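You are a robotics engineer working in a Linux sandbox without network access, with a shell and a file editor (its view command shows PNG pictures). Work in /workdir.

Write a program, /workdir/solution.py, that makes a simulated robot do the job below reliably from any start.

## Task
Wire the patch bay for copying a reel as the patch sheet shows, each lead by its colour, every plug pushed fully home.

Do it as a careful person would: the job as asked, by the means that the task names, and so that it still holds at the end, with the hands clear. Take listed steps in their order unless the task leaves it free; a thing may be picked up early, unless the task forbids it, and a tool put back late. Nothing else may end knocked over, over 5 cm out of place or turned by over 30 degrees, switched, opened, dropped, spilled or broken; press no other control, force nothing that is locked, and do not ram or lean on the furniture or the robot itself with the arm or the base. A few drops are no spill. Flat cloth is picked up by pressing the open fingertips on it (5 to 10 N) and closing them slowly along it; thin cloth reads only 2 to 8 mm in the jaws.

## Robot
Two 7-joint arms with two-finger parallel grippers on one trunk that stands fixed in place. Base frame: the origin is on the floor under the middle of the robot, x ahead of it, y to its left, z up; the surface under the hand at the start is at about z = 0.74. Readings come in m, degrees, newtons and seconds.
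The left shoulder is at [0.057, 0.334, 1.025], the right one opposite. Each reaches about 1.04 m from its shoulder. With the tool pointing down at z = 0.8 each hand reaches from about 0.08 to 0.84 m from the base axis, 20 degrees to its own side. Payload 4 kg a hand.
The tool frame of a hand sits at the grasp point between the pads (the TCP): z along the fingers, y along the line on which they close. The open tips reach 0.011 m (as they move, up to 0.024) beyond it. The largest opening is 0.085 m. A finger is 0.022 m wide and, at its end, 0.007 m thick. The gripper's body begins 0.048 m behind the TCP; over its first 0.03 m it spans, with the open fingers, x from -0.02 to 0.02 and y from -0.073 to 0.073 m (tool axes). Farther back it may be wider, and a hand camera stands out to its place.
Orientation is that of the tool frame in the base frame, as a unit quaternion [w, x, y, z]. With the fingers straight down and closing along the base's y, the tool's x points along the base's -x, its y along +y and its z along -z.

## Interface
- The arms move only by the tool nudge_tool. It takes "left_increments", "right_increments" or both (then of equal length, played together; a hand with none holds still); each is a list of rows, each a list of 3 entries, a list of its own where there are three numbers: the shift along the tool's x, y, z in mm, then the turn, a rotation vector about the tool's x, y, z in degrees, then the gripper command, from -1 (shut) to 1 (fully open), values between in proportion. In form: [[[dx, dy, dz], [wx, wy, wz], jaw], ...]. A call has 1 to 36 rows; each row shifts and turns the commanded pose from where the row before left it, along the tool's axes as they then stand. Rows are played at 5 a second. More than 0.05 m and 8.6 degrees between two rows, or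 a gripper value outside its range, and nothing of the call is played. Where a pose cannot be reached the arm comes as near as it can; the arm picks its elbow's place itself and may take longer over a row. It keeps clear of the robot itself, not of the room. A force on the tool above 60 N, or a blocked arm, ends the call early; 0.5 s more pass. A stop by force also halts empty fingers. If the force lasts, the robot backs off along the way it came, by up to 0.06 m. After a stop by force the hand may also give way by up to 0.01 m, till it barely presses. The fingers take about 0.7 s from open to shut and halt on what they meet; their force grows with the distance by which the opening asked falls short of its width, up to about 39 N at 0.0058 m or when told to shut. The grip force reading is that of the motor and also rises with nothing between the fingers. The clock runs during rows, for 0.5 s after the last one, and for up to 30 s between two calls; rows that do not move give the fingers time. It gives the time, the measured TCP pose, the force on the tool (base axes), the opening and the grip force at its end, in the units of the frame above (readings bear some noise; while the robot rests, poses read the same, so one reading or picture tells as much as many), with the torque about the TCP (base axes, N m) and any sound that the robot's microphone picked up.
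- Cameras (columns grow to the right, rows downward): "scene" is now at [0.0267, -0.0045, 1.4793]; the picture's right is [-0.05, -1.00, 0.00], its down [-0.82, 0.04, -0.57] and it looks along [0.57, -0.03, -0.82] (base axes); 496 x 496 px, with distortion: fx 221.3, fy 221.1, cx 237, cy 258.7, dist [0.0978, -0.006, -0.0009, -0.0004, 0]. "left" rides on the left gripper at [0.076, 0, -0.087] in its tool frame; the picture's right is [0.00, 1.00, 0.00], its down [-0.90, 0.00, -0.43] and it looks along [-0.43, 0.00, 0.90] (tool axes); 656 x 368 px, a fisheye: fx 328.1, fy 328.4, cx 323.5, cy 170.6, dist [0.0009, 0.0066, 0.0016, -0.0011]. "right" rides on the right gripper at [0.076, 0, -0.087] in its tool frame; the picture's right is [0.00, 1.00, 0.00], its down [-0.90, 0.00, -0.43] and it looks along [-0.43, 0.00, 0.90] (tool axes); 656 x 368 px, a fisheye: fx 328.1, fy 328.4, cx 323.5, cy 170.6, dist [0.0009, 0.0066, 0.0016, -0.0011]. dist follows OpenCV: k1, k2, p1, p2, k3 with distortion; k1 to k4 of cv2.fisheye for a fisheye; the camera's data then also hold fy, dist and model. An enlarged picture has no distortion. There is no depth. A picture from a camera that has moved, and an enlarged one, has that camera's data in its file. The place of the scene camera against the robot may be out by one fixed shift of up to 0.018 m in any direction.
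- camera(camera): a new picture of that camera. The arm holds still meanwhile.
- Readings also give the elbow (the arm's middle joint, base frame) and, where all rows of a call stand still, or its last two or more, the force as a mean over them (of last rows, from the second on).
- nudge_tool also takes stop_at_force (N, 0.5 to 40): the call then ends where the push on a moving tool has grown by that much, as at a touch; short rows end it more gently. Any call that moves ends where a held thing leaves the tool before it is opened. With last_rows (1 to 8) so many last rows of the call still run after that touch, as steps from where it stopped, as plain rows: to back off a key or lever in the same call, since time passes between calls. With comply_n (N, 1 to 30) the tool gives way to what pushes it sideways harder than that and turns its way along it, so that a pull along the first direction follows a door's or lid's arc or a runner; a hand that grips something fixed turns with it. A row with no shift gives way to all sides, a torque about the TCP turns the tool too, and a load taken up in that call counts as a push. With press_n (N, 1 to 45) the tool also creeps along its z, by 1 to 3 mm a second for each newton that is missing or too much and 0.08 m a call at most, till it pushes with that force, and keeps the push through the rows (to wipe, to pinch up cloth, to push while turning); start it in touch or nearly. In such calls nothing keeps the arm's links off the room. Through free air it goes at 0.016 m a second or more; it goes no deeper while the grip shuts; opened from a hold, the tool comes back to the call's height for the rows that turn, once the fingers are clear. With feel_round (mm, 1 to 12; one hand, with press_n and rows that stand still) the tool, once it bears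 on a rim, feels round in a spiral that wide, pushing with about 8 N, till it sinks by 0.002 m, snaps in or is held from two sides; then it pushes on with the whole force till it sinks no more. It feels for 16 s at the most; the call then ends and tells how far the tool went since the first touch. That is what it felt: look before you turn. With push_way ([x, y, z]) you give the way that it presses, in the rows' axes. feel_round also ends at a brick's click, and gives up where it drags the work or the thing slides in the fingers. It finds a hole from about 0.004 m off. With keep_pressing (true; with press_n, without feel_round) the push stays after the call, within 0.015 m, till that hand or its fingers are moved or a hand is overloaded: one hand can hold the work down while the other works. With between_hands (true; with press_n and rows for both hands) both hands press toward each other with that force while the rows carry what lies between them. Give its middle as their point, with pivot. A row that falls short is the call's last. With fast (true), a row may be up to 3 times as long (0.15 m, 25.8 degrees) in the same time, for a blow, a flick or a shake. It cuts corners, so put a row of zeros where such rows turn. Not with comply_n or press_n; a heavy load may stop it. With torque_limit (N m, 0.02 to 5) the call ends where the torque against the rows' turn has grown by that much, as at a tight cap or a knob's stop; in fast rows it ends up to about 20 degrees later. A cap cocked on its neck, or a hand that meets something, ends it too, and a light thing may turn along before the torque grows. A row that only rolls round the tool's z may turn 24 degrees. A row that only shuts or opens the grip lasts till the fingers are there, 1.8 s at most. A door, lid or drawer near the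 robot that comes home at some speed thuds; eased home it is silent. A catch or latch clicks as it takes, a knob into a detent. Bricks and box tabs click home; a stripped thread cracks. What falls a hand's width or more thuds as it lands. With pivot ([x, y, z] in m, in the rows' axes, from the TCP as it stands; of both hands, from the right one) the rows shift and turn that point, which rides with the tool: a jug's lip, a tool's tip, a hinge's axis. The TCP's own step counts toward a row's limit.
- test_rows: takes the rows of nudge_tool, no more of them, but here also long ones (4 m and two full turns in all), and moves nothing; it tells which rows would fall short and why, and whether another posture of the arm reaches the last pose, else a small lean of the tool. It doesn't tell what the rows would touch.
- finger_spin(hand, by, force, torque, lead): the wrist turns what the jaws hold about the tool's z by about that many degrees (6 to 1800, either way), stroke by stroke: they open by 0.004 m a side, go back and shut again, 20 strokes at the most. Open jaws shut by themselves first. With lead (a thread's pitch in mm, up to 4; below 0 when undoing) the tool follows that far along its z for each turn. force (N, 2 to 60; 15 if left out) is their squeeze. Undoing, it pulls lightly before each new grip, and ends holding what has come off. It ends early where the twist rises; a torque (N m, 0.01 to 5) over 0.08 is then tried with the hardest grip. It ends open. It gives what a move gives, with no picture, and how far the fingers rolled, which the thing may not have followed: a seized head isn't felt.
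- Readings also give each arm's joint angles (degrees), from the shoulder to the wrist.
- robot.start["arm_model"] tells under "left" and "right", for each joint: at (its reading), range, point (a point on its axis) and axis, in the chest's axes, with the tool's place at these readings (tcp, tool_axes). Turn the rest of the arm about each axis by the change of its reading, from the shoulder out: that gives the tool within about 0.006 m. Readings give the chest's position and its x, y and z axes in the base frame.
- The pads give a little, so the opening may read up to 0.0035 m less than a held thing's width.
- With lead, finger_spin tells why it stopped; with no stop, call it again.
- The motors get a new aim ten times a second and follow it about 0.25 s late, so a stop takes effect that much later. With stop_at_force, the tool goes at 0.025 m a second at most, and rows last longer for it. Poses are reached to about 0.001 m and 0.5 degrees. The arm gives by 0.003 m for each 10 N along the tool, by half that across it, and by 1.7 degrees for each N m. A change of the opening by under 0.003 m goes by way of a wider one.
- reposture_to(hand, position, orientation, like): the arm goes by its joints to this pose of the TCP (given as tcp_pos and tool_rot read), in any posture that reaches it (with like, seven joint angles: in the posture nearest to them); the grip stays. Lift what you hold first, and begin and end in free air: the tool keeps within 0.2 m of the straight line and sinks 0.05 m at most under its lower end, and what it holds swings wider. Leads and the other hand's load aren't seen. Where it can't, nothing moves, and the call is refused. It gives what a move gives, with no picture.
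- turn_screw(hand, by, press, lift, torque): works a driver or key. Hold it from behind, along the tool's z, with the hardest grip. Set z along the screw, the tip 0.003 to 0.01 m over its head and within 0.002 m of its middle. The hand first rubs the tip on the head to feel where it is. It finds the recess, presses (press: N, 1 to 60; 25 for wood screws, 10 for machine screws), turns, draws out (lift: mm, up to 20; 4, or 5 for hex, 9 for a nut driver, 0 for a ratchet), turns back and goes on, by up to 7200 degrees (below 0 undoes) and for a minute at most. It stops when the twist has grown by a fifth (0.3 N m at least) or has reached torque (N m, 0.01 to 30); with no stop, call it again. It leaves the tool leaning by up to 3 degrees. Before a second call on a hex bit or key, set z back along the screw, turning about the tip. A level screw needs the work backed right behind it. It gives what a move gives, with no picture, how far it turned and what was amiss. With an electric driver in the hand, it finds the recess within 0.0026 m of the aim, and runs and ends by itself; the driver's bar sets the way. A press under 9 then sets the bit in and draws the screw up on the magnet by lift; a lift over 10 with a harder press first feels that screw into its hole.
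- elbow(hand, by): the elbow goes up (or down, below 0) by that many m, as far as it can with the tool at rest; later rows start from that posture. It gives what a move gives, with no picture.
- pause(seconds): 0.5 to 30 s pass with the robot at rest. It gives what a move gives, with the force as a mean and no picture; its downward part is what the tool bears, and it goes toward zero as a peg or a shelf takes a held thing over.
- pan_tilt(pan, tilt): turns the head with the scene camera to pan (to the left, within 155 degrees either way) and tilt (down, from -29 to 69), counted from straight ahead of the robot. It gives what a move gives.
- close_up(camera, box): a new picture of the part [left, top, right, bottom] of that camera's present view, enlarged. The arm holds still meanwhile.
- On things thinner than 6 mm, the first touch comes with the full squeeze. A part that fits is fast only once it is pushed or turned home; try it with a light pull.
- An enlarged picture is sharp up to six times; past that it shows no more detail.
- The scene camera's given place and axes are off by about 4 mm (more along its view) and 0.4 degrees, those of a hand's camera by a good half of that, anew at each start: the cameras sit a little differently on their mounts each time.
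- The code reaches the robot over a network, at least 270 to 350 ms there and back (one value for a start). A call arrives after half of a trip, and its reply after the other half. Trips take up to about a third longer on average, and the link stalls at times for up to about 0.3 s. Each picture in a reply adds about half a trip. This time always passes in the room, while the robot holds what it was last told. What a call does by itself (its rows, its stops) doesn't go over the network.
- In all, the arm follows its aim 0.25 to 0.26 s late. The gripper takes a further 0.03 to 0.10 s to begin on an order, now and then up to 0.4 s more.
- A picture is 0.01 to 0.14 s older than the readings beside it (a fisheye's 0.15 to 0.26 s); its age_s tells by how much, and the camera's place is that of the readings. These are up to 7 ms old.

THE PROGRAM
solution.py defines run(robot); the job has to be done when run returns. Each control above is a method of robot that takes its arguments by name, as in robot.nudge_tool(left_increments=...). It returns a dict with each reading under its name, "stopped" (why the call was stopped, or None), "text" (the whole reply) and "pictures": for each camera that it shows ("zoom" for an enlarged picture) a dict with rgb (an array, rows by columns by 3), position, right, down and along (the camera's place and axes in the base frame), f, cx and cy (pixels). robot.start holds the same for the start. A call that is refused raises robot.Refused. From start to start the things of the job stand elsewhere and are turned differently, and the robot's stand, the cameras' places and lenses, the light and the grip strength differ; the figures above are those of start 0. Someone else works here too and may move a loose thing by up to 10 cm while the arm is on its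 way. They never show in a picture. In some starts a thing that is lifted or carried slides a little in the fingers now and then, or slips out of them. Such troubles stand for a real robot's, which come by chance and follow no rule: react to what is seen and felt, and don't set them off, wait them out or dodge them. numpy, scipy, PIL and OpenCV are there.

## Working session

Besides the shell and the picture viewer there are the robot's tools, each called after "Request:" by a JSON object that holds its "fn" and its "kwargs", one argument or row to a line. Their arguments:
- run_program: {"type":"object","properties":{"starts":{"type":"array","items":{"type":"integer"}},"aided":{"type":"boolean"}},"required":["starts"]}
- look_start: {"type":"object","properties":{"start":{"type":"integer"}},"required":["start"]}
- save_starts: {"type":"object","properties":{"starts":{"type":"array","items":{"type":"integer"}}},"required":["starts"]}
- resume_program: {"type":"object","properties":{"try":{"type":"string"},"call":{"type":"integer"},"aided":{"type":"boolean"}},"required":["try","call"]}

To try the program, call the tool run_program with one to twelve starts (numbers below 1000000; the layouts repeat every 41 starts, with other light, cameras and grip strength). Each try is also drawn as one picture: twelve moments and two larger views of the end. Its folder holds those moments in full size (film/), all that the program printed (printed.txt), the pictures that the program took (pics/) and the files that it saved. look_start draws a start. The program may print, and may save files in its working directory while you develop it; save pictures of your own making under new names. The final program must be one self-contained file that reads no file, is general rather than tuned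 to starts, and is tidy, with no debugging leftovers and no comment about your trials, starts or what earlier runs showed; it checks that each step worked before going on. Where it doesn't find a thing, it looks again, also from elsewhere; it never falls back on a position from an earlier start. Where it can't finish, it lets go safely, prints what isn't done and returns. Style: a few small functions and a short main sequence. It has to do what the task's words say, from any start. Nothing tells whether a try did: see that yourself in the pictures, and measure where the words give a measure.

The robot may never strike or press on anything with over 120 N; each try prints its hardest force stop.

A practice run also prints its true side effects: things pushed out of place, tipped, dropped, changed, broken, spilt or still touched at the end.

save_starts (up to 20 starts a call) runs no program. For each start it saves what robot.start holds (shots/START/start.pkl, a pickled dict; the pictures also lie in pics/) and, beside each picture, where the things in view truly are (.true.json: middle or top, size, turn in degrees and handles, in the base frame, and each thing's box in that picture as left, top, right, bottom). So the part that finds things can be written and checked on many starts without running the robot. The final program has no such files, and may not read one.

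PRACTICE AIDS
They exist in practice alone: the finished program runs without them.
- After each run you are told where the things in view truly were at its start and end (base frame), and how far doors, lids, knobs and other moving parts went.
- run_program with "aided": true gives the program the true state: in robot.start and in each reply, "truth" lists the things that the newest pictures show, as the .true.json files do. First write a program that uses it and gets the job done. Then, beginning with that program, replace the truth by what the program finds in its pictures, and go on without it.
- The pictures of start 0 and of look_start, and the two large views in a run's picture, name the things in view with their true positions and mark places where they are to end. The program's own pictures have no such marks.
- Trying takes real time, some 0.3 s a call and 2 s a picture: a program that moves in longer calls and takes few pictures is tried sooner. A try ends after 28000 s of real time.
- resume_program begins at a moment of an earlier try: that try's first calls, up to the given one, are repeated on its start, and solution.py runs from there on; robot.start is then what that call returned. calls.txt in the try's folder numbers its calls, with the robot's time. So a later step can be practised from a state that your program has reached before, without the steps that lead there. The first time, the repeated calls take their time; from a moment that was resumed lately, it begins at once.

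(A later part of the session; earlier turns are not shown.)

```bash
cd /workdir && cat src/a_head.py src/c_robot.py
```

```text
"""Wire the patch bay as the patch sheet shows.

A lead's first plug is gripped at a slant and pushed home, and on the way its second plug is
laid down in front of the bay. That one is gripped from above and pushed home with the hand
almost level. Lengths are in metres and angles in degrees.
"""
from collections import namedtuple
from contextlib import suppress
from itertools import product

import cv2
import numpy as np
from scipy.ndimage import map_coordinates
from scipy.optimize import least_squares, minimize
from scipy.spatial.transform import Rotation

TABLE_Z = 0.74
UP = np.array([0.0, 0.0, 1.0])

# The bay: its height, the spacing of its sockets, and the radius of the ring round each.
BAY_HEIGHT, COLUMN_GAP, ROW_GAP, RING = 0.05, 0.047, 0.060, 0.009
SOCKETS = np.array([[(0.5 - row) * ROW_GAP, (2.5 - column) * COLUMN_GAP, 0.0]
                    for row in range(2) for column in range(6)])
BAY_OUTLINE = ((-0.075, 0.075), (-0.150, 0.168))

# A plug: the lengths of its pin, barrel and strain relief, and its radii.
PIN, BARREL, RELIEF = 0.030, 0.034, 0.012
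PIN_RADIUS, BARREL_RADIUS, CORD_RADIUS = 0.0031, 0.0075, 0.0023

# The least that a barrel reads in the jaws.
THINNEST_BARREL = 0.012

# The sheet: its size and lean, and its diagram's width and lower and upper edge.
SHEET_WIDTH, SHEET_HEIGHT, SHEET_LEAN = 0.42, 0.297, 30.0
DIAGRAM = (0.395, 0.116, 0.262)

# Each lead's log(red/green) and log(blue/green) against the grey of the table.
HUES = {"red": (1.1, -0.1), "blue": (-0.37, 0.44), "yellow": (0.10, -0.75),
        "green": (-0.52, -0.41), "white": (0.0, 0.0)}

# The robot: its jaws' opening, a height above all on the table, and an arm's joints at rest.
FULL_OPENING, CLEAR_Z = 0.085, TABLE_Z + 0.36
REST_JOINTS = [-88, 23, -65, 85, 3, 93, 113]
SHOULDER, HAND_LENGTH, WRIST_SPAN = np.array([0.057, 0.334, 1.025]), 0.31, (0.28, 0.732)

# The hand's headings, dips and distances for its first looks at the bay.
CALIBRATION_VIEWS = [(10, 45, 0.27), (90, 65, 0.31), (70, 60, 0.23), (180, 115, 0.28), (180, 115, 0.20)]

# The hand's tilts against a plug, below zero with the camera on the side of the cord. The slant
# suits every socket, the steep ones only those at the bay's front and ends.
SLANT, STEEP = 30, (-78, -68, -58)

# Where, from the barrel's middle, a plug can be gripped: on the barrel, the pin or the strain relief.
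ON_BARREL, ON_PIN, ON_RELIEF = 0.0, 0.035, -0.031

# How far behind the bay's middle the hands may go; the stands are beyond that.
REAR = 0.14

# The strip of table in front of the bay, and the way over it (to the side of the socket,
# height) on which a hanging lead lays its lower plug down.
STRIP = -0.175
LAYING = [(0.13, 0.485), (0.13, 0.42), (0.07, 0.39), (0.01, 0.32), (-0.01, 0.24)]

# Where, from the bay, a hand looks for lost plugs, and how many setbacks a lead may have.
SEARCH_PLACES = [(x, y) for y in (0.3, 0.18, 0.42, 0.06) for x in (-0.17, -0.05, 0.07)]
PATIENCE = 24

# Where a pin feels for its socket.
PECKS = [(a * 0.0018, 0.0, 0.0) for a in (0, -1, 1, -2, -3, -4, 2, 3)] + [(0.0, 0.0015, 0.0), (0.0, -0.0015, 0.0)]

# The ways in which a pin sweeps cords off its socket: the angle from straight out over the bay's
# edge, and the height from which it comes down behind them.
SWEEPS = [(0, 0.012), (35, 0.035), (-35, 0.035), (0, 0.035), (50, 0.012), (-50, 0.012)]

# A socket, the heading of the plug in it, and whether that is the first plug of its lead.
Target = namedtuple("Target", "socket heading first")


class Plug(namedtuple("Plug", "centre axis score")):
    """The middle of a plug's barrel, the way its pin points, and how well it was seen."""

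    @property
    def heading(self):
        return np.degrees(np.arctan2(self.axis[1], self.axis[0]))

    @property
    def dip(self):
        return np.degrees(np.arcsin(-self.axis[2]))

    @property
    def tip(self):
        return self.centre + (BARREL / 2 + PIN) * self.axis


class Pose(namedtuple("Pose", "position heading dip bank", defaults=[0.0])):
    """A pose of the tool. It points along direction(heading, dip), with the camera on top at
    dip 0 and on the side of the heading at dip 90, and is then banked about the heading."""

    LEVEL = np.array([[0, 0, 1], [0, -1, 0], [1, 0, 0]])

    @classmethod
    def of(cls, position, axes):
        heading, bank, dip = Rotation.from_matrix(axes @ cls.LEVEL).as_euler("ZXY", degrees=True)
        return cls(position, heading, dip, bank)

    @property
    def axes(self):
        turn = Rotation.from_euler("ZXY", [self.heading, self.bank, self.dip], degrees=True)
        return turn.as_matrix() @ self.LEVEL

    def shifted(self, shift):
        return self._replace(position=self.position + shift)

    def raised(self, height):
        return self.shifted(height * UP)

    def withdrawn(self, distance):
        return self.shifted(-distance * self.axes[:, 2])


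class Trouble(Exception):
    """A step did not work out."""


def turn_z(angle):
    c, s = np.cos(np.radians(angle)), np.sin(np.radians(angle))
    return np.array([[c, -s, 0.0], [s, c, 0.0], [0.0, 0.0, 1.0]])


def direction(heading, dip=0.0):
    """The unit vector at a heading about z, pointing below the horizontal by dip."""
    h, d = np.broadcast_arrays(np.radians(heading), np.radians(dip))
    return np.stack([np.cos(h) * np.cos(d), np.sin(h) * np.cos(d), -np.sin(d)], axis=-1)


def wrap(angle):
    return (angle + 180) % 360 - 180


def unit(vector):
    return vector / np.maximum(np.linalg.norm(vector, axis=-1, keepdims=True), 1e-9)


def lattice(xs, ys, zs):
    return np.stack(np.meshgrid(xs, ys, zs), axis=-1).reshape(-1, 3)


class Place:
    """Where an upright thing stands and how it is turned."""

    def __init__(self, x, y, z, turn):
        self.origin, self.turn, self.axes = np.array([x, y, z]), turn, turn_z(turn)

    def to_base(self, points):
        return self.origin + np.asarray(points) @ self.axes.T

    def to_own(self, points):
        return (np.asarray(points) - self.origin) @ self.axes


# ---------------------------------------------------------------- the robot

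class Camera:
    """One of the robot's cameras, with what has been learnt about its mount and colour cast."""

    def __init__(self, robot, name):
        self.robot, self.name = robot, name
        self.correction, self.grey = np.zeros(6), np.zeros(2)
        self.refresh()

    def refresh(self):
        self.lens = self.robot.camera(camera=self.name)["pictures"][self.name]
        self.position = self.lens["position"]
        self.axes = np.column_stack([self.lens[k] for k in ("right", "down", "along")])

    def look(self, point, radius):
        """An enlarged view of what lies within that radius of the point."""
        lens, (height, width) = self.lens, self.lens["rgb"].shape[:2]
        seen = (point - self.position) @ self.axes + radius * direction([45, 135, 225, 315]) * 2 ** 0.5
        off = np.linalg.norm(seen[:, :2], axis=1)
        angle = np.arctan2(off, seen[:, 2])
        if lens.get("model") != "fisheye":
            angle = np.tan(np.minimum(angle, 1.1))
        pixels = [lens["cx"], lens["cy"]] + (lens["f"] * angle / off)[:, None] * seen[:, :2]
        low = np.clip(pixels.min(axis=0), 0, [width - 40, height - 40])
        high = np.clip(pixels.max(axis=0), low + 40, [width, height])
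        reply = self.robot.close_up(camera=self.name, box=[int(v) for v in (*low, *high)])
        return View(reply["pictures"]["zoom"], self.correction, self.grey)


class Hand:
    """One arm with its gripper and camera."""

    def __init__(self, robot, side):
        self.robot, self.side, self.sign = robot, side, 1 if side == "left" else -1
        self.reading, self.sounds = robot.pause(seconds=0.5), ""
        self.opening, self.parked = self.read("gripper_width"), False
        self.camera, self.bay, self.hold, self.offset = Camera(robot, side), None, None, 0.0
        pose = self.pose()
        self.mount = (self.camera.position - pose.position) @ pose.axes, pose.axes.T @ self.camera.axes

    def read(self, name):
        return self.reading[f"{self.side}_{name}"]

    def pose(self):
        """The pose of the point midway between the pads."""
        w, x, y, z = self.read("tool_rot")
        axes = Rotation.from_quat([x, y, z, w]).as_matrix()
        return Pose.of(self.read("tcp_pos") + self.offset * axes[:, 1], axes)

    def height(self):
        return self.pose().position[2]

    def holds(self):
        return self.opening == 0 and self.read("gripper_width") > 0.002

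    def jaw(self):
        return float(np.clip(2 * self.opening / FULL_OPENING - 1, -1, 1))

    def between(self, poses, step, turn):
        """Poses at most that far apart on the way from the first of these through the others,
        with the headings kept within the turn that the wrist can cover."""
        middle = -40 * self.sign
        stations = [np.r_[pose.position, middle + wrap(pose.heading - middle), pose.dip, pose.bank] for pose in poses]
        for start, change in zip(stations, np.diff(stations, axis=0)):
            count = int(max(np.linalg.norm(change[:3]) / step, np.abs(change[3:]).sum() / turn)) + 1
            for station in start + np.arange(1, count + 1)[:, None] / count * change:
                yield Pose(station[:3], *station[3:])

    def rows(self, poses, step, turn=8.4):
        last, rows = self.pose(), []
        for pose in self.between([last, *poses], step, turn):
            axes = last.axes
            spin = Rotation.from_matrix(axes.T @ pose.axes).as_rotvec(degrees=True)
            rows.append([(1000 * (pose.position - last.position) @ axes).tolist(), spin.tolist(), self.jaw()])
            last = pose
        return rows

    def spans(self, *poses):
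        """Whether, all along the way, the wrist is neither too near to the shoulder nor too far from it."""
        shoulder = SHOULDER * [1, self.sign, 1]
        return all(WRIST_SPAN[0] < np.linalg.norm(pose.withdrawn(HAND_LENGTH).position - shoulder) < WRIST_SPAN[1]
                   for pose in (poses[0], *self.between(poses, 0.1, 30)))

    def reaches(self, *poses):
        rows = {f"{self.side}_increments": self.rows(poses, 0.3, 90)}
        with suppress(self.robot.Refused):
            return self.spans(*poses) and "short" not in self.robot.test_rows(**rows)["text"]
        return False

    def play(self, rows, **stops):
        """Play the rows; tells whether they were stopped."""
        self.parked = False
        for first in range(0, len(rows), 36):
            self.reading = self.robot.nudge_tool(**{f"{self.side}_increments": rows[first:first + 36]}, **stops)
            self.sounds += self.reading.get("heard") or ""
            if self.reading["stopped"]:
                return True
        return False

    def move(self, *poses, step=0.04, **stops):
        """Go through free air by way of the poses."""
        stopped = self.play(self.rows(poses, step), **stops)
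        if stopped or np.linalg.norm(self.pose().position - poses[-1].position) > 0.015:
            raise Trouble(f"the {self.side} hand did not get where it was sent")

    def carry(self, *poses):
        """Move slowly, and stop if a cord catches on something."""
        self.move(*poses, stop_at_force=6)

    def settle(self, pose):
        """Go to a pose near by and take out what error is left."""
        for _ in range(3):
            self.play(self.rows([pose], 0.02))
            if np.linalg.norm((self.pose().position - pose.position) * [1, 1, 0.5]) < 0.0005:
                break

    def press(self, rise, force, step=0.002):
        """Go up or down slowly until the push has grown by that force."""
        self.play(self.rows([self.pose().raised(rise)], step), stop_at_force=force)

    def nudge(self, shift):
        self.play(self.rows([self.pose().shifted(shift)], 0.005))

    def lift_elbow(self):
        """Bring a low elbow up and away from the robot's mast."""
        rise = SHOULDER[2] + 0.15 - self.read("elbow")[2]
        if rise > 0.02:
            with suppress(self.robot.Refused):
                self.reading = self.robot.elbow(hand=self.side, by=float(rise))

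    def grip(self, opening):
        """Set the jaws; gives the opening that they reach."""
        self.opening = opening
        self.play([[[0, 0, 0], [0, 0, 0], self.jaw()]])
        return self.read("gripper_width")

    def look(self, point, radius):
        pose, (place, axes) = self.pose(), self.mount
        self.camera.position, self.camera.axes = pose.position + pose.axes @ place, pose.axes @ axes
        return self.camera.look(point, radius)

    def viewpoint(self, point, heading, dip, distance):
        """The pose at which the camera faces the point from that distance."""
        pose, (place, axes) = Pose(point, heading, dip), self.mount
        return pose.shifted(-pose.axes @ (place + distance * axes[:, 2]))

    def withdraw(self):
        """Lift the open fingers off the cords and draw them back, giving way if one catches.
        A low wrist goes up as well, to keep away from the shoulder."""
        back = self.pose().withdrawn(0.07).raised(0.025)
        back = back._replace(dip=max(back.dip, 50))
        for force in (5, 5, 12, 25):
            way = [self.pose().raised(0.012), back, back.raised(0.07)]
            if not self.play(self.rows(way, 0.025), stop_at_force=force):
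                return
            self.nudge(0.012 * unit(np.array(self.read("force"))))

    def park(self):
        """Go up and out to the side, where the head's camera sees past the arm."""
        rest = Pose(np.array([0.35, 0.5 * self.sign, CLEAR_Z]), -90 * self.sign, 70)
        orientation = np.roll(Rotation.from_matrix(rest.axes).as_quat(), 1).tolist()
        self.opening = max(self.opening, 0.03)
        for x in (min(self.pose().position[0], 0.47), 0.62, 0.4, 0.55):
            if self.parked:
                return
            (_, y, z), heading, dip, _ = self.pose()
            self.play(self.rows([Pose(np.array([x, y, max(z, CLEAR_Z)]), heading, max(dip, 70))], 0.04))
            if self.height() > CLEAR_Z - 0.12:
                try:
                    self.reading = self.robot.reposture_to(hand=self.side, position=rest.position.tolist(),
                                                           orientation=orientation, like=REST_JOINTS)
                except self.robot.Refused:
                    self.play(self.rows([rest], 0.04))
                self.parked = np.linalg.norm(self.pose().position - rest.position) < 0.05
        if not self.parked:
            raise Trouble(f"the {self.side} hand cannot get out of the way")
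```

```bash
cd /workdir && cat src/e_job.py
```

```text
# ---------------------------------------------------------------- the job

class Job:
    """The robot, and what is known about the things on the table.

    filled is {socket: colour} for the plugs that are home, and short is {colour: socket}
    for those that may have been left standing partly in."""

    def __init__(self, robot):
        self.robot = robot
        self.hands = [Hand(robot, "left"), Hand(robot, "right")]
        self.filled, self.short, self.setbacks, self.misses = {}, {}, dict.fromkeys(HUES, 0), []

    def park(self, but=None):
        for hand in self.hands:
            if hand is not but:
                hand.park()

    def survey(self):
        """Find the bay, learn the cameras' mounts from it, and read the sheet."""
        self.park()
        self.robot.pan_tilt(pan=0, tilt=52)
        self.head = Camera(self.robot, "scene")
        for x, y in ((0.6, -0.02), (0.6, 0.25), (0.6, -0.3), (0.8, 0.0), (0.4, 0.0)):
            around = np.array([x, y, TABLE_Z + BAY_HEIGHT])
            view = self.head.look(around, 0.28)
            rough = find_bay(view, around, 0.3)
            if rough is not None:
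                break
        else:
            raise Trouble("the patch bay is not in sight")
        self.head.grey = table_grey(view, rough)
        for hand in self.hands:
            self.calibrate(hand, rough)
        self.bay = self.hands[0].bay
        self.level = self.bay.origin[2] - BAY_HEIGHT + BARREL_RADIUS
        spread = np.r_[[1e-5] * 4, [0.01] * 3, [0.005] * 3]
        self.head.correction = fit_bay_and_camera([(view.picture, ring_pixels(view, rough))], self.bay, spread)[1]
        for x, y, radius in ((0.16, -0.27, 0.33), (0.16, -0.1, 0.4), (0.16, 0.27, 0.33), (0.16, -0.4, 0.4)):
            found = read_sheet(self.head.look(self.bay.to_base([x, y, 0.08]), radius))
            if found:
                self.sheet, self.wiring = found
                return
        raise Trouble("the patch sheet cannot be read")

    def calibrate(self, hand, bay):
        """Learn how the hand's camera is mounted, and where it sees the bay and the fingers."""
        spread, sightings = np.r_[0.02, 0.02, 1e-5, 3, [0.003] * 3, [0.005] * 3], []
        point = bay.to_base([-0.02, 0.07 * hand.sign, 0.0])
        hand.grip(FULL_OPENING)
        for heading, dip, distance in CALIBRATION_VIEWS:
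            with suppress(Trouble):
                hand.move(hand.viewpoint(point, bay.turn - heading * hand.sign, dip, distance))
            view = hand.look(point, 0.15) if sightings else hand.look(bay.origin, 0.19)
            if not sightings:
                seen, hand.camera.grey = find_bay(view, bay.origin, 0.2) or bay, table_grey(view, bay)
            rings = nearby_ring_pixels(view, seen)
            shows_both_ends = {0, 5} <= {socket % 6 for socket in rings}
            if len(rings) >= 4 and (sightings or shows_both_ends):
                sightings.append((view.picture, rings))
                seen, hand.camera.correction = fit_bay_and_camera(sightings, bay, spread)
        if len(sightings) < 2:
            raise Trouble(f"the {hand.side} camera cannot make out the sockets")
        hand.grip(0.0)
        hand.bay, hand.offset = seen, slit_offset(hand.look(hand.pose().position, 0.03), hand.pose())
        hand.park()

    def seated(self, socket):
        return Plug(self.bay.to_base(SOCKETS[socket]) + BARREL / 2 * UP, -UP, 1.0)

    def empty_sockets(self, colour):
        return [socket for socket in self.wiring[colour] if socket not in self.filled]

    def half_done(self, colour):
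        return len(self.empty_sockets(colour)) == 1

    def first_socket(self, colour):
        return next(socket for socket in self.wiring[colour] if socket in self.filled)

    def next_socket(self, hand, colour):
        """The far socket comes first, unless it is at the end of the bay away from the hand."""
        sockets = self.empty_sockets(colour)
        return sockets[-1] if at_end(sockets[0], -hand.sign) else sockets[0]

    def is_loose(self, plug, colour):
        """Whether what the head's camera sees is neither a seated plug nor behind the bay."""
        ray = unit(plug.centre - self.head.position)
        seated = [self.seated(k).centre for k in self.filled if self.filled[k] == colour]
        return (-0.3 < self.bay.to_own(plug.centre)[0] < REAR
                and all(np.linalg.norm(np.cross(p - plug.centre, ray)) > 0.014 for p in seated))

    def scan(self):
        """See with the head's camera which plugs are still home, and note where loose ones lie."""
        self.park()
        view, places = self.head.look(self.bay.origin, 0.2), self.bay.to_base(SOCKETS)
        self.filled = {k: colour for k, colour in self.filled.items() if not looks_empty(view, places[k], colour)}
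        self.short = {colour: k for colour, k in self.short.items() if not looks_empty(view, places[k], colour)}
        for socket, colour in list(self.filled.items()):
            if colour not in ("white", *self.short) and stands_high(view, places[socket]):
                self.short[self.filled.pop(socket)] = socket
        self.loose = {colour: [] for colour in HUES}
        for y in (0.0, 0.33, -0.33):
            point = self.bay.to_base([-0.07, y, -BAY_HEIGHT])
            view = self.head.look(point, 0.22)
            for colour in HUES:
                plugs = Search([view], colour, point).plugs([self.level], [0], 0.4)
                self.loose[colour] = distinct(self.loose[colour] + [p for p in plugs if self.is_loose(p, colour)])

    def rested(self, plug):
        """The plug as it must lie at its height: flat, or propped on its tip if it seems to be."""
        rise = plug.centre[2] - self.level
        if rise < 0.003:
            return Plug(plug.centre - rise * UP, direction(plug.heading), plug.score)
        dip = np.degrees(np.arcsin(min((rise + BARREL_RADIUS - PIN_RADIUS) / (BARREL / 2 + PIN), 1.0)))
        return plug._replace(axis=direction(plug.heading, dip)) if abs(dip - plug.dip) < 18 else plug

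    def inspect(self, point, attempt):
        """Look at what lies round that point from two places above the cords' arches, and note the plugs
        there. Later attempts look from other places and are content with a poorer fit."""
        x, y, _ = self.bay.to_own(point)
        below = self.bay.to_base([min(x + 0.03, REAR - 0.1), y, -BAY_HEIGHT])
        hand = max(self.hands, key=lambda hand: hand.sign * below[1])
        self.park(but=hand)
        hand.opening, views = FULL_OPENING, []
        for shift in (0.0, -0.1):
            aim = np.r_[np.clip(below[0], 0.42, 0.68) + shift, below[1] + 0.015 * hand.sign, below[2]]
            pose = hand.viewpoint(aim, (20 * (attempt % 3) - 90) * hand.sign, 65, 0.37)
            with suppress(Trouble):
                hand.move(*([pose.raised(0.05)] if hand.parked else []), pose)
            views.append(hand.look(point, 0.09))
        seen, least = {}, 0.66 if attempt else 0.72
        for colour in HUES:
            search = Search(views, colour, point)
            plugs = search.plugs(self.level + np.arange(0, 0.11, 0.004), [-25, 0, 25, 50, 75], 0.55)
            seen[colour] = [plug for plug in map(search.refine, map(self.rested, plugs)) if plug.score > least and all(
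                np.linalg.norm((self.seated(k).centre - plug.centre)[:2]) > 0.012 for k in self.filled)]
            afar = [plug for plug in self.loose[colour] if np.linalg.norm(plug.centre - point) > 0.06]
            self.loose[colour] = distinct(seen[colour] + afar)
        return seen

    def uprights(self, but=None):
        """The seated plugs, the sheet and what stands behind the bay, as balls."""
        rear = lattice([REAR + 0.005], np.arange(-0.7, 0.7, 0.025), np.arange(-0.04, 0.23, 0.025))
        sheet = on_sheet(self.sheet, np.linspace(-0.5, 0.5, 21)[:, None] * SHEET_WIDTH,
                         np.linspace(0, SHEET_HEIGHT, 15))
        return np.vstack([balls(self.bay.to_base(rear), 0.012), balls(sheet, 0.015),
                          *(plug_balls(self.seated(k)) for k in self.filled if k != but)])

    def grips(self, plug, ways):
        """The grips of those (tilt, along) that a hand can take, as (cost, hand, grip). Each costs
        more the tighter it is among loose plugs, and the more often it has failed."""
        fixtures = np.vstack([bay_balls(self.bay), self.uprights()])
        others = [other for plugs in self.loose.values() for other in plugs
                  if other.score > 0.75 and np.linalg.norm(other.centre - plug.centre) > 0.01]
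        obstacles = np.vstack([fixtures, *map(plug_balls, others)])
        for rank, (tilt, along) in enumerate(ways):
            for hand, bank in product(self.hands, (0, 7, -7) if plug.dip == 0 else (0,)):
                grip = Grip(plug, tilt, along, bank, 0.022, 0.0)
                slant_suits = plug.dip == 0 and abs(wrap(plug.heading + 90 * hand.sign)) < 80
                if (slant_suits if tilt == SLANT else 45 < grip.pose.dip < 135) and hand.spans(over(grip.pose), grip.pose):
                    room, grip = roomiest(grip, obstacles)
                    misses = sum(np.linalg.norm(grip.pose.position - miss) < 0.008 for miss in self.misses)
                    cost = (0.2 * rank + abs(bank) / 5 + 400 * (0.003 - room) + 20 * (room < 0.0005) + 3 * misses
                            + 2 * (1 - plug.score) + plug.centre[0] - hand.sign * plug.centre[1])
                    if clearance(grip.pose, grip.opening, fixtures) > 0.001:
                        yield cost, hand, grip

    def mouth(self, hand, hold, target):
        """The pose that holds the pin's tip at the mouth of the socket."""
        return hold.pose(hand.bay.to_base(SOCKETS[target.socket]), target.heading, 90)

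    def targets(self, hand, hold, socket, first):
        """The best sides from which the hand can push a plug into the socket, past the other plugs."""
        obstacles, options = self.uprights(but=socket), []
        turns = (5, -5, 15, -15, 25, -25, 35, -35, 0)
        if comes_from_end(hold, socket):
            turns = (78, 84, 72, 90, 66) if at_end(socket, hand.sign) else ()
        for rank, turn in enumerate(turns):
            target = Target(socket, self.bay.turn + 180 - turn * hand.sign, first)
            mouth = self.mouth(hand, hold, target)
            room = min(clearance(mouth.raised(-PIN), 0.024, obstacles), 0.01)
            if room > 0.001 and hand.spans(mouth.raised(0.075), mouth.raised(-PIN)):
                options.append((rank / 4000 - room, target))
        return [target for _, target in sorted(options)[:3:2]]

    def nearest_way(self, hand, start, way):
        """The way on from the start, shifted sideways as far as the hand's reach demands."""
        for shift in sorted(np.arange(-0.09, 0.2, 0.03), key=lambda shift: abs(shift - 0.001)):
            shifted = [pose.shifted([0.0, shift * hand.sign, 0.0]) for pose in way]
            if hand.spans(*start, *shifted):
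                break
        return shifted

    def way_to_lay(self, hand, hold, start, socket):
        """The poses that lift a lead by the held plug and lay its other plug down on the strip,
        to the hand's side of the socket and beyond the bay's corner."""
        heading, y = self.bay.turn - 85 * hand.sign, SOCKETS[socket][1]
        y += hand.sign * np.clip(0.07 - hand.sign * y, 0.0, 0.1)
        ahead = (0.08 + BARREL / 2 + PIN) * direction(heading)
        way = self.nearest_way(hand, [], [
            hold.pose(self.bay.to_base([STRIP, y + aside * hand.sign, height - BAY_HEIGHT]) + ahead, heading, 0)
            for aside, height in LAYING])
        return [over(start), way[0].shifted([0.0, start.position[1] - way[0].position[1], 0.0]), *way]

    def way_to_socket(self, hand, hold, start, target):
        """The poses that stand the held plug upright over its socket, or over the bay's end beside it."""
        way = self.way_to_lay(hand, hold, start, target.socket) if target.first else [start.raised(0.1)]
        beside = self.bay.axes[:, 1] * 0.06 * hand.sign * comes_from_end(hold, target.socket)
        front = self.bay.to_base([STRIP + 0.02, SOCKETS[target.socket][1], 0.09]) + beside
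        front = hold.pose(front, target.heading, 90 if hold.tilt == SLANT else 40)
        hover = self.mouth(hand, hold, target).raised(0.075).shifted(beside)
        return way + self.nearest_way(hand, way[-1:], [front]) + [hover]

    def options(self, colour, plugs):
        """What a hand might do with one of the plugs, as (cost, hand, grip, socket); with no
        socket, the plug is only moved to a better place."""
        second = self.half_done(colour)
        for plug in plugs:
            for cost, hand, grip in self.grips(plug, product((*STEEP, SLANT) if second else (SLANT,), [ON_BARREL])):
                if cost < 20:
                    yield cost + 8 * (second and grip.tilt == SLANT), hand, grip, self.next_socket(hand, colour)
            upright = np.clip(80 - plug.dip, 50, 110) * (-1 if second else 1)
            for cost, hand, grip in self.grips(plug, product((upright, -upright), (ON_BARREL, ON_PIN, ON_RELIEF))):
                yield cost + 6, hand, grip, None

    def plan(self, colour, plugs, limit):
        """The cheapest (hand, grip, target) under the limit that the arm can carry out, or None."""
        for cost, hand, grip, socket in sorted(self.options(colour, plugs), key=lambda option: option[0]):
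            targets = [None] if socket is None else self.targets(hand, grip.hold, socket, not self.half_done(colour))
            for target in targets:
                way = [over(grip.pose), grip.pose]
                if target:
                    way += self.way_to_socket(hand, grip.hold, grip.pose, target)
                    way.append(self.mouth(hand, grip.hold, target).raised(-PIN))
                if cost < limit and hand.spans(*way):
                    self.park(but=hand)
                    if hand.reaches(*way):
                        return hand, grip, target
        return None

    def search(self, colour, attempt):
        """Look over the table with the hands' cameras until a plug of that colour shows."""
        for sign, (x, y) in product((1, -1), SEARCH_PLACES):
            if self.inspect(self.bay.to_base([x, y * sign, -BAY_HEIGHT]), attempt)[colour]:
                return

    def find(self, colour, limit):
        """A plan for a loose plug of that colour, or None."""
        wanted, attempt = len(self.empty_sockets(colour)), self.setbacks[colour] // 3
        if attempt and wanted == 2 and len(self.loose[colour]) < 2:
            self.search(colour, attempt)
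        looked, plugs = [], []
        for rough in self.loose[colour][:3]:
            if len(plugs) < wanted and all(np.linalg.norm(rough.centre - point) > 0.05 for point in looked):
                looked.append(rough.centre)
                plugs = distinct(plugs + self.inspect(rough.centre, attempt)[colour])
        return self.plan(colour, plugs[:wanted], limit)

    def take(self, hand, grip, colour):
        """Go down to the plug, see that it is still there, and grip it."""
        hand.opening = grip.opening + 0.015
        hand.move(over(grip.pose), grip.pose.raised(0.045))
        now = Search([hand.look(grip.plug.centre, 0.05)], colour, grip.plug.centre).refine(grip.plug)
        if now.score < 0.5 or np.linalg.norm(now.centre - grip.plug.centre) > 0.005:
            raise Trouble(f"the {colour} plug has moved")
        if now.dip == 0 and now.score > 0.8:
            grip = grip._replace(plug=now)
        hand.opening = grip.opening
        hand.settle(grip.pose.raised(0.018))
        hand.press(-0.021 if now.dip == 0 else -0.019, 3)
        width, pose = hand.grip(0.0), hand.pose()
        if not (THINNEST_BARREL if grip.along == ON_BARREL else 0.003) < width < 0.0165:
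            hand.grip(grip.opening + 0.004)
            raise Trouble(f"the {hand.side} hand has no clean grip on the {colour} plug")
        hand.hold = Hold(grip.tilt, (grip.plug.tip - pose.position) @ pose.axes * [1, 0, 1])

    def spots(self, hand, colour):
        """Where on the strip the held plug may be laid with its cord trailing, best first: pointing away
        from the lead's seated plug, or else where a slanting hand can take it even if it swings a little."""
        pose, tilt = hand.pose(), hand.hold.tilt
        y = self.bay.to_own(pose.position)[1]
        if self.half_done(colour):
            foot = np.array([BAY_OUTLINE[0][0], SOCKETS[self.first_socket(colour)][1], -BAY_HEIGHT])
            socket = self.next_socket(hand, colour)
            side = np.sign((SOCKETS[socket][1] if socket < 6 else y) - foot[1]) or hand.sign
            tilt, swings = STEEP[0], [0]
            places = [(foot + 0.21 * direction(turn * heading), turn * heading)
                      for turn, heading in product((side, -side), (120, 130, 112, 140))]
        else:
            side = hand.sign if tilt == SLANT or abs(y) > 0.2 else -np.sign(tilt * wrap(pose.heading))
            tilt, swings = SLANT, [0, 20 * side]
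            places = [([x, side * np.clip(side * y - ahead, -0.12, 0.25), -BAY_HEIGHT], -side * heading) for ahead, x, heading
                      in product((0.12, 0.17, 0.07, 0.02, -0.05, -0.12), (STRIP + 0.01, -0.11), (80, 100))]
        shunned = [plug.centre for plugs in self.loose.values() for plug in plugs[:2]] + self.misses[-3:]
        spots = []
        for rank, (tip, heading) in enumerate(places):
            axis = direction(self.bay.turn + heading)
            centre = self.bay.to_base(tip) - (BARREL / 2 + PIN) * axis + BARREL_RADIUS * UP
            room = min([0.08, *(np.linalg.norm(point - centre) for point in shunned)])
            spots.append(Plug(centre, axis, room - 0.03 * rank / len(places)))
        for spot in sorted(spots, key=lambda spot: -spot.score):
            swung = [Plug(spot.centre + [0.004, 0, 0], direction(spot.heading + swing), 1.0) for swing in swings]
            if all(any(self.grips(plug, [(tilt, ON_BARREL)])) for plug in swung):
                yield spot

    def put_down(self, hand, colour):
        """Lay the held plug on a free part of the strip, or failing that on what is under it."""
        hand.press(0.04, 25)
        for spot in self.spots(hand, colour):
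            down = hand.hold.pose(spot.tip + 0.022 * UP, spot.heading, 10)
            way = [over(hand.pose()), down.shifted(-0.06 * spot.axis).raised(0.07), down]
            if hand.reaches(*way):
                with suppress(Trouble):
                    hand.carry(*way)
                break
        hand.press(TABLE_Z + 0.01 - hand.height(), 3)

    def touch(self, hand, mouth, offset, above, below):
        """Lower the pin beside the socket's middle until it meets something, so gently that the plug
        does not turn in the jaws; gives its height there."""
        hand.settle(mouth.raised(above).shifted(turn_z(mouth.heading) @ offset))
        hand.press(-above - below, 3, step=0.001)
        return hand.height() - mouth.position[2]

    def socket_error(self, hand, socket):
        """How far from their expected places the hand's camera now sees the sockets near that one."""
        places = hand.bay.to_base(SOCKETS)
        view = hand.look(places[socket], 0.075)
        errors = [view.at_height(pixel, places[k][2]) - places[k] for k, pixel in ring_pixels(view, hand.bay).items()
                  if np.linalg.norm(places[k] - places[socket]) < 0.11]
        return np.median(errors or [np.zeros(3)], axis=0)

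    def sweep(self, hand, mouth, socket, angle, height):
        """Push what cords lie on the socket out over the bay's edge with the pin."""
        way, length = (-direction(mouth.heading + angle), 0.055) if socket < 6 else (-direction(angle), 0.085)
        low = mouth.raised(0.002)
        behind = low.shifted(-0.013 * way)
        with suppress(Trouble):
            hand.carry(low.raised(height), behind.raised(height), behind, low.shifted(length * way))
        hand.move(low.raised(0.002), step=0.01)

    def find_socket(self, hand, mouth):
        """Peck round the socket until the pin sinks into it."""
        for offset in PECKS:
            hand.nudge(0.004 * UP)
            height = self.touch(hand, mouth, offset, 0.004, 0.012)
            if -0.008 < height < -0.0006:
                hand.press(-0.012 - height, 7)
                height = hand.height() - mouth.position[2]
            if height <= -0.008:
                return
            if height < -0.005 and offset != PECKS[0]:
                break
        raise Trouble("the pin does not find its socket")

    def snaps(self, hand):
        """Push the plug down in steps, giving way sideways; tells whether it snapped home."""
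        hand.press(-0.012, 9)
        for _ in range(10):
            force = np.array(hand.read("force"))
            if force[2] > (16 if "snap" in hand.sounds else 27):
                break
            hand.nudge(np.r_[0.00015 * force[:2], -0.004])
        hand.nudge(0.00025 * max(hand.read("force")[2], 0) * UP)
        return "snap" in hand.sounds

    def grip_in_socket(self, hand, pose, colour, widest):
        """Grip a plug that stands in a socket."""
        hand.settle(pose)
        width = hand.grip(0.0)
        if width < THINNEST_BARREL:
            self.short.pop(colour, None)
        if not THINNEST_BARREL <= width < widest:
            hand.grip(0.026)
            raise Trouble(f"the {colour} plug in the socket cannot be gripped cleanly")

    def draw_out(self, hand, height):
        """Pull the gripped plug out of its socket and up to that height, giving way sideways."""
        for _ in range(3):
            hand.press(height - hand.height(), 30)
            if hand.read("gripper_width") < THINNEST_BARREL:
                break
            if hand.height() > height - 0.01:
                return
            hand.nudge(np.r_[0.00015 * np.array(hand.read("force")[:2]), 0.002])
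        hand.grip(0.026)
        raise Trouble("the plug jams in its socket")

    def insert(self, hand, target, colour):
        """Push the held plug home. If it stops short, grip it afresh, or clear the cords away."""
        error, self.short[colour] = np.zeros(3), target.socket
        for sweep in [None, *SWEEPS]:
            hand.sounds, mouth = "", self.mouth(hand, hand.hold, target).shifted(error)
            surface = mouth.raised(self.touch(hand, mouth, (0.0, 0.007, 0.0), 0.016, 0.018))
            if abs(surface.position[2] - mouth.position[2]) > 0.015 or not hand.holds():
                raise Trouble("the plug has slid in the jaws")
            if sweep is None:
                error = self.socket_error(hand, target.socket)
                surface = surface.shifted(error)
            else:
                self.sweep(hand, surface, target.socket, *sweep)
            self.find_socket(hand, surface)
            for _ in range(1 if sweep else 2):
                if self.snaps(hand):
                    self.filled[self.short.pop(colour)] = colour
                    hand.grip(0.026)
                    return
                gap = np.clip(hand.height() - surface.position[2] + PIN, 0.003, 0.02)
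                hand.grip(0.021)
                hand.hold = Hold.usual(hand.hold.tilt)
                mouth = self.mouth(hand, hand.hold, target).shifted(error)
                self.grip_in_socket(hand, mouth.raised(gap + 0.002 - PIN), colour, 0.021)
            self.draw_out(hand, mouth.position[2] + 0.016)
        raise Trouble("the plug does not go home")

    def plug_in(self, hand, target, colour):
        """Carry the held plug to its socket and push it home."""
        *way, last = self.way_to_socket(hand, hand.hold, hand.pose(), target)
        hand.move(*way, step=0.016)
        hand.carry(last)
        hand.lift_elbow()
        hand.carry(last.raised(-0.055), self.mouth(hand, hand.hold, target).raised(0.02))
        self.insert(hand, target, colour)

    def let_go(self, hand, colour):
        """Put down what the hand still holds, open it and draw it back."""
        if hand.holds():
            self.short.pop(colour, None)
            self.put_down(hand, colour)
        if hand.opening < 0.026:
            hand.grip(0.026)
        hand.withdraw()

    def fetch(self, colour, hand, grip, target):
        """Bring a loose plug into its socket, or at least to a better place."""
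        try:
            self.misses.append(grip.pose.position)
            self.take(hand, grip, colour)
            if target is None:
                raise Trouble(f"the {colour} plug had to be moved first")
            self.plug_in(hand, target, colour)
            self.misses.pop()
        finally:
            self.let_go(hand, colour)

    def plan_replug(self, colour, socket):
        """A hand that can draw the plug out of that socket, its way out, and its target."""
        hold = Hold.usual(SLANT)
        hands = sorted(self.hands, key=lambda hand: -hand.sign * self.seated(socket).centre[1])
        for hand in reversed(hands) if self.setbacks[colour] % 3 == 2 else hands:
            for target in self.targets(hand, hold, socket, socket in self.filled):
                home = self.mouth(hand, hold, target).raised(-PIN)
                out = [home, *self.way_to_socket(hand, hold, home, target)[:-4:-1]]
                if hand.reaches(home.withdrawn(0.08).raised(0.1), *out, *self.way_to_socket(hand, hold, out[-1], target)):
                    return hand, out, target
        raise Trouble(f"no hand reaches socket {socket}")

    def replug(self, colour, socket):
        """Draw a plug out of its socket and push it in again: on the spot if it stood short,
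        else by way of the strip, to lay the lead's other plug down anew."""
        self.park()
        hand, (home, *out), target = self.plan_replug(colour, socket)
        hand.opening, hand.hold = 0.022, Hold.usual(SLANT)
        try:
            hand.move(home.withdrawn(0.08).raised(0.1), home.withdrawn(0.08))
            hand.carry(home)
            self.grip_in_socket(hand, home, colour, 0.0158)
            self.filled.pop(socket, None)
            self.short[colour] = socket
            self.draw_out(hand, home.position[2] + PIN + 0.01)
            if target.first:
                hand.carry(*out, *self.way_to_lay(hand, hand.hold, out[-1], socket)[:2])
                self.plug_in(hand, target, colour)
            else:
                self.insert(hand, target, colour)
        finally:
            self.let_go(hand, colour)

    def next_lead(self):
        """The unfinished lead to go on with: one that is half done, else the one that lies nearest;
        after some setbacks the others come first."""
        def rank(colour):
            nearest = min([plug.centre[0] for plug in self.loose[colour][:2]] + [9])
            return self.setbacks[colour] // 6, not self.half_done(colour), colour == "white", nearest

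        self.scan()
        return min((colour for colour in HUES if self.empty_sockets(colour) and self.setbacks[colour] < PATIENCE),
                   key=rank, default=None)

    def advance(self, colour):
        """Get one more plug of that lead in."""
        limit = 12 if self.half_done(colour) and self.setbacks[colour] % 4 != 3 else np.inf
        if colour in self.short:
            self.replug(colour, self.short[colour])
        elif plan := self.find(colour, limit):
            self.fetch(colour, *plan)
        elif self.half_done(colour):
            self.setbacks[colour] += 1
            self.replug(colour, self.first_socket(colour))
        else:
            self.setbacks[colour] += 2
            raise Trouble(f"no {colour} plug can be found that a hand can grip")


def run(robot):
    job = Job(robot)
    try:
        job.survey()
        while colour := job.next_lead():
            try:
                job.advance(colour)
            except Trouble as trouble:
                print("Trying again:", trouble)
                job.setbacks[colour] += 1
    except Trouble as trouble:
        print("Giving up:", trouble)
        with suppress(Trouble):
            job.park()
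    unfinished = [colour for colour in HUES if list(job.filled.values()).count(colour) < 2]
    print(f"Not plugged in: {', '.join(unfinished)}" if unfinished else "The bay is wired.")
```

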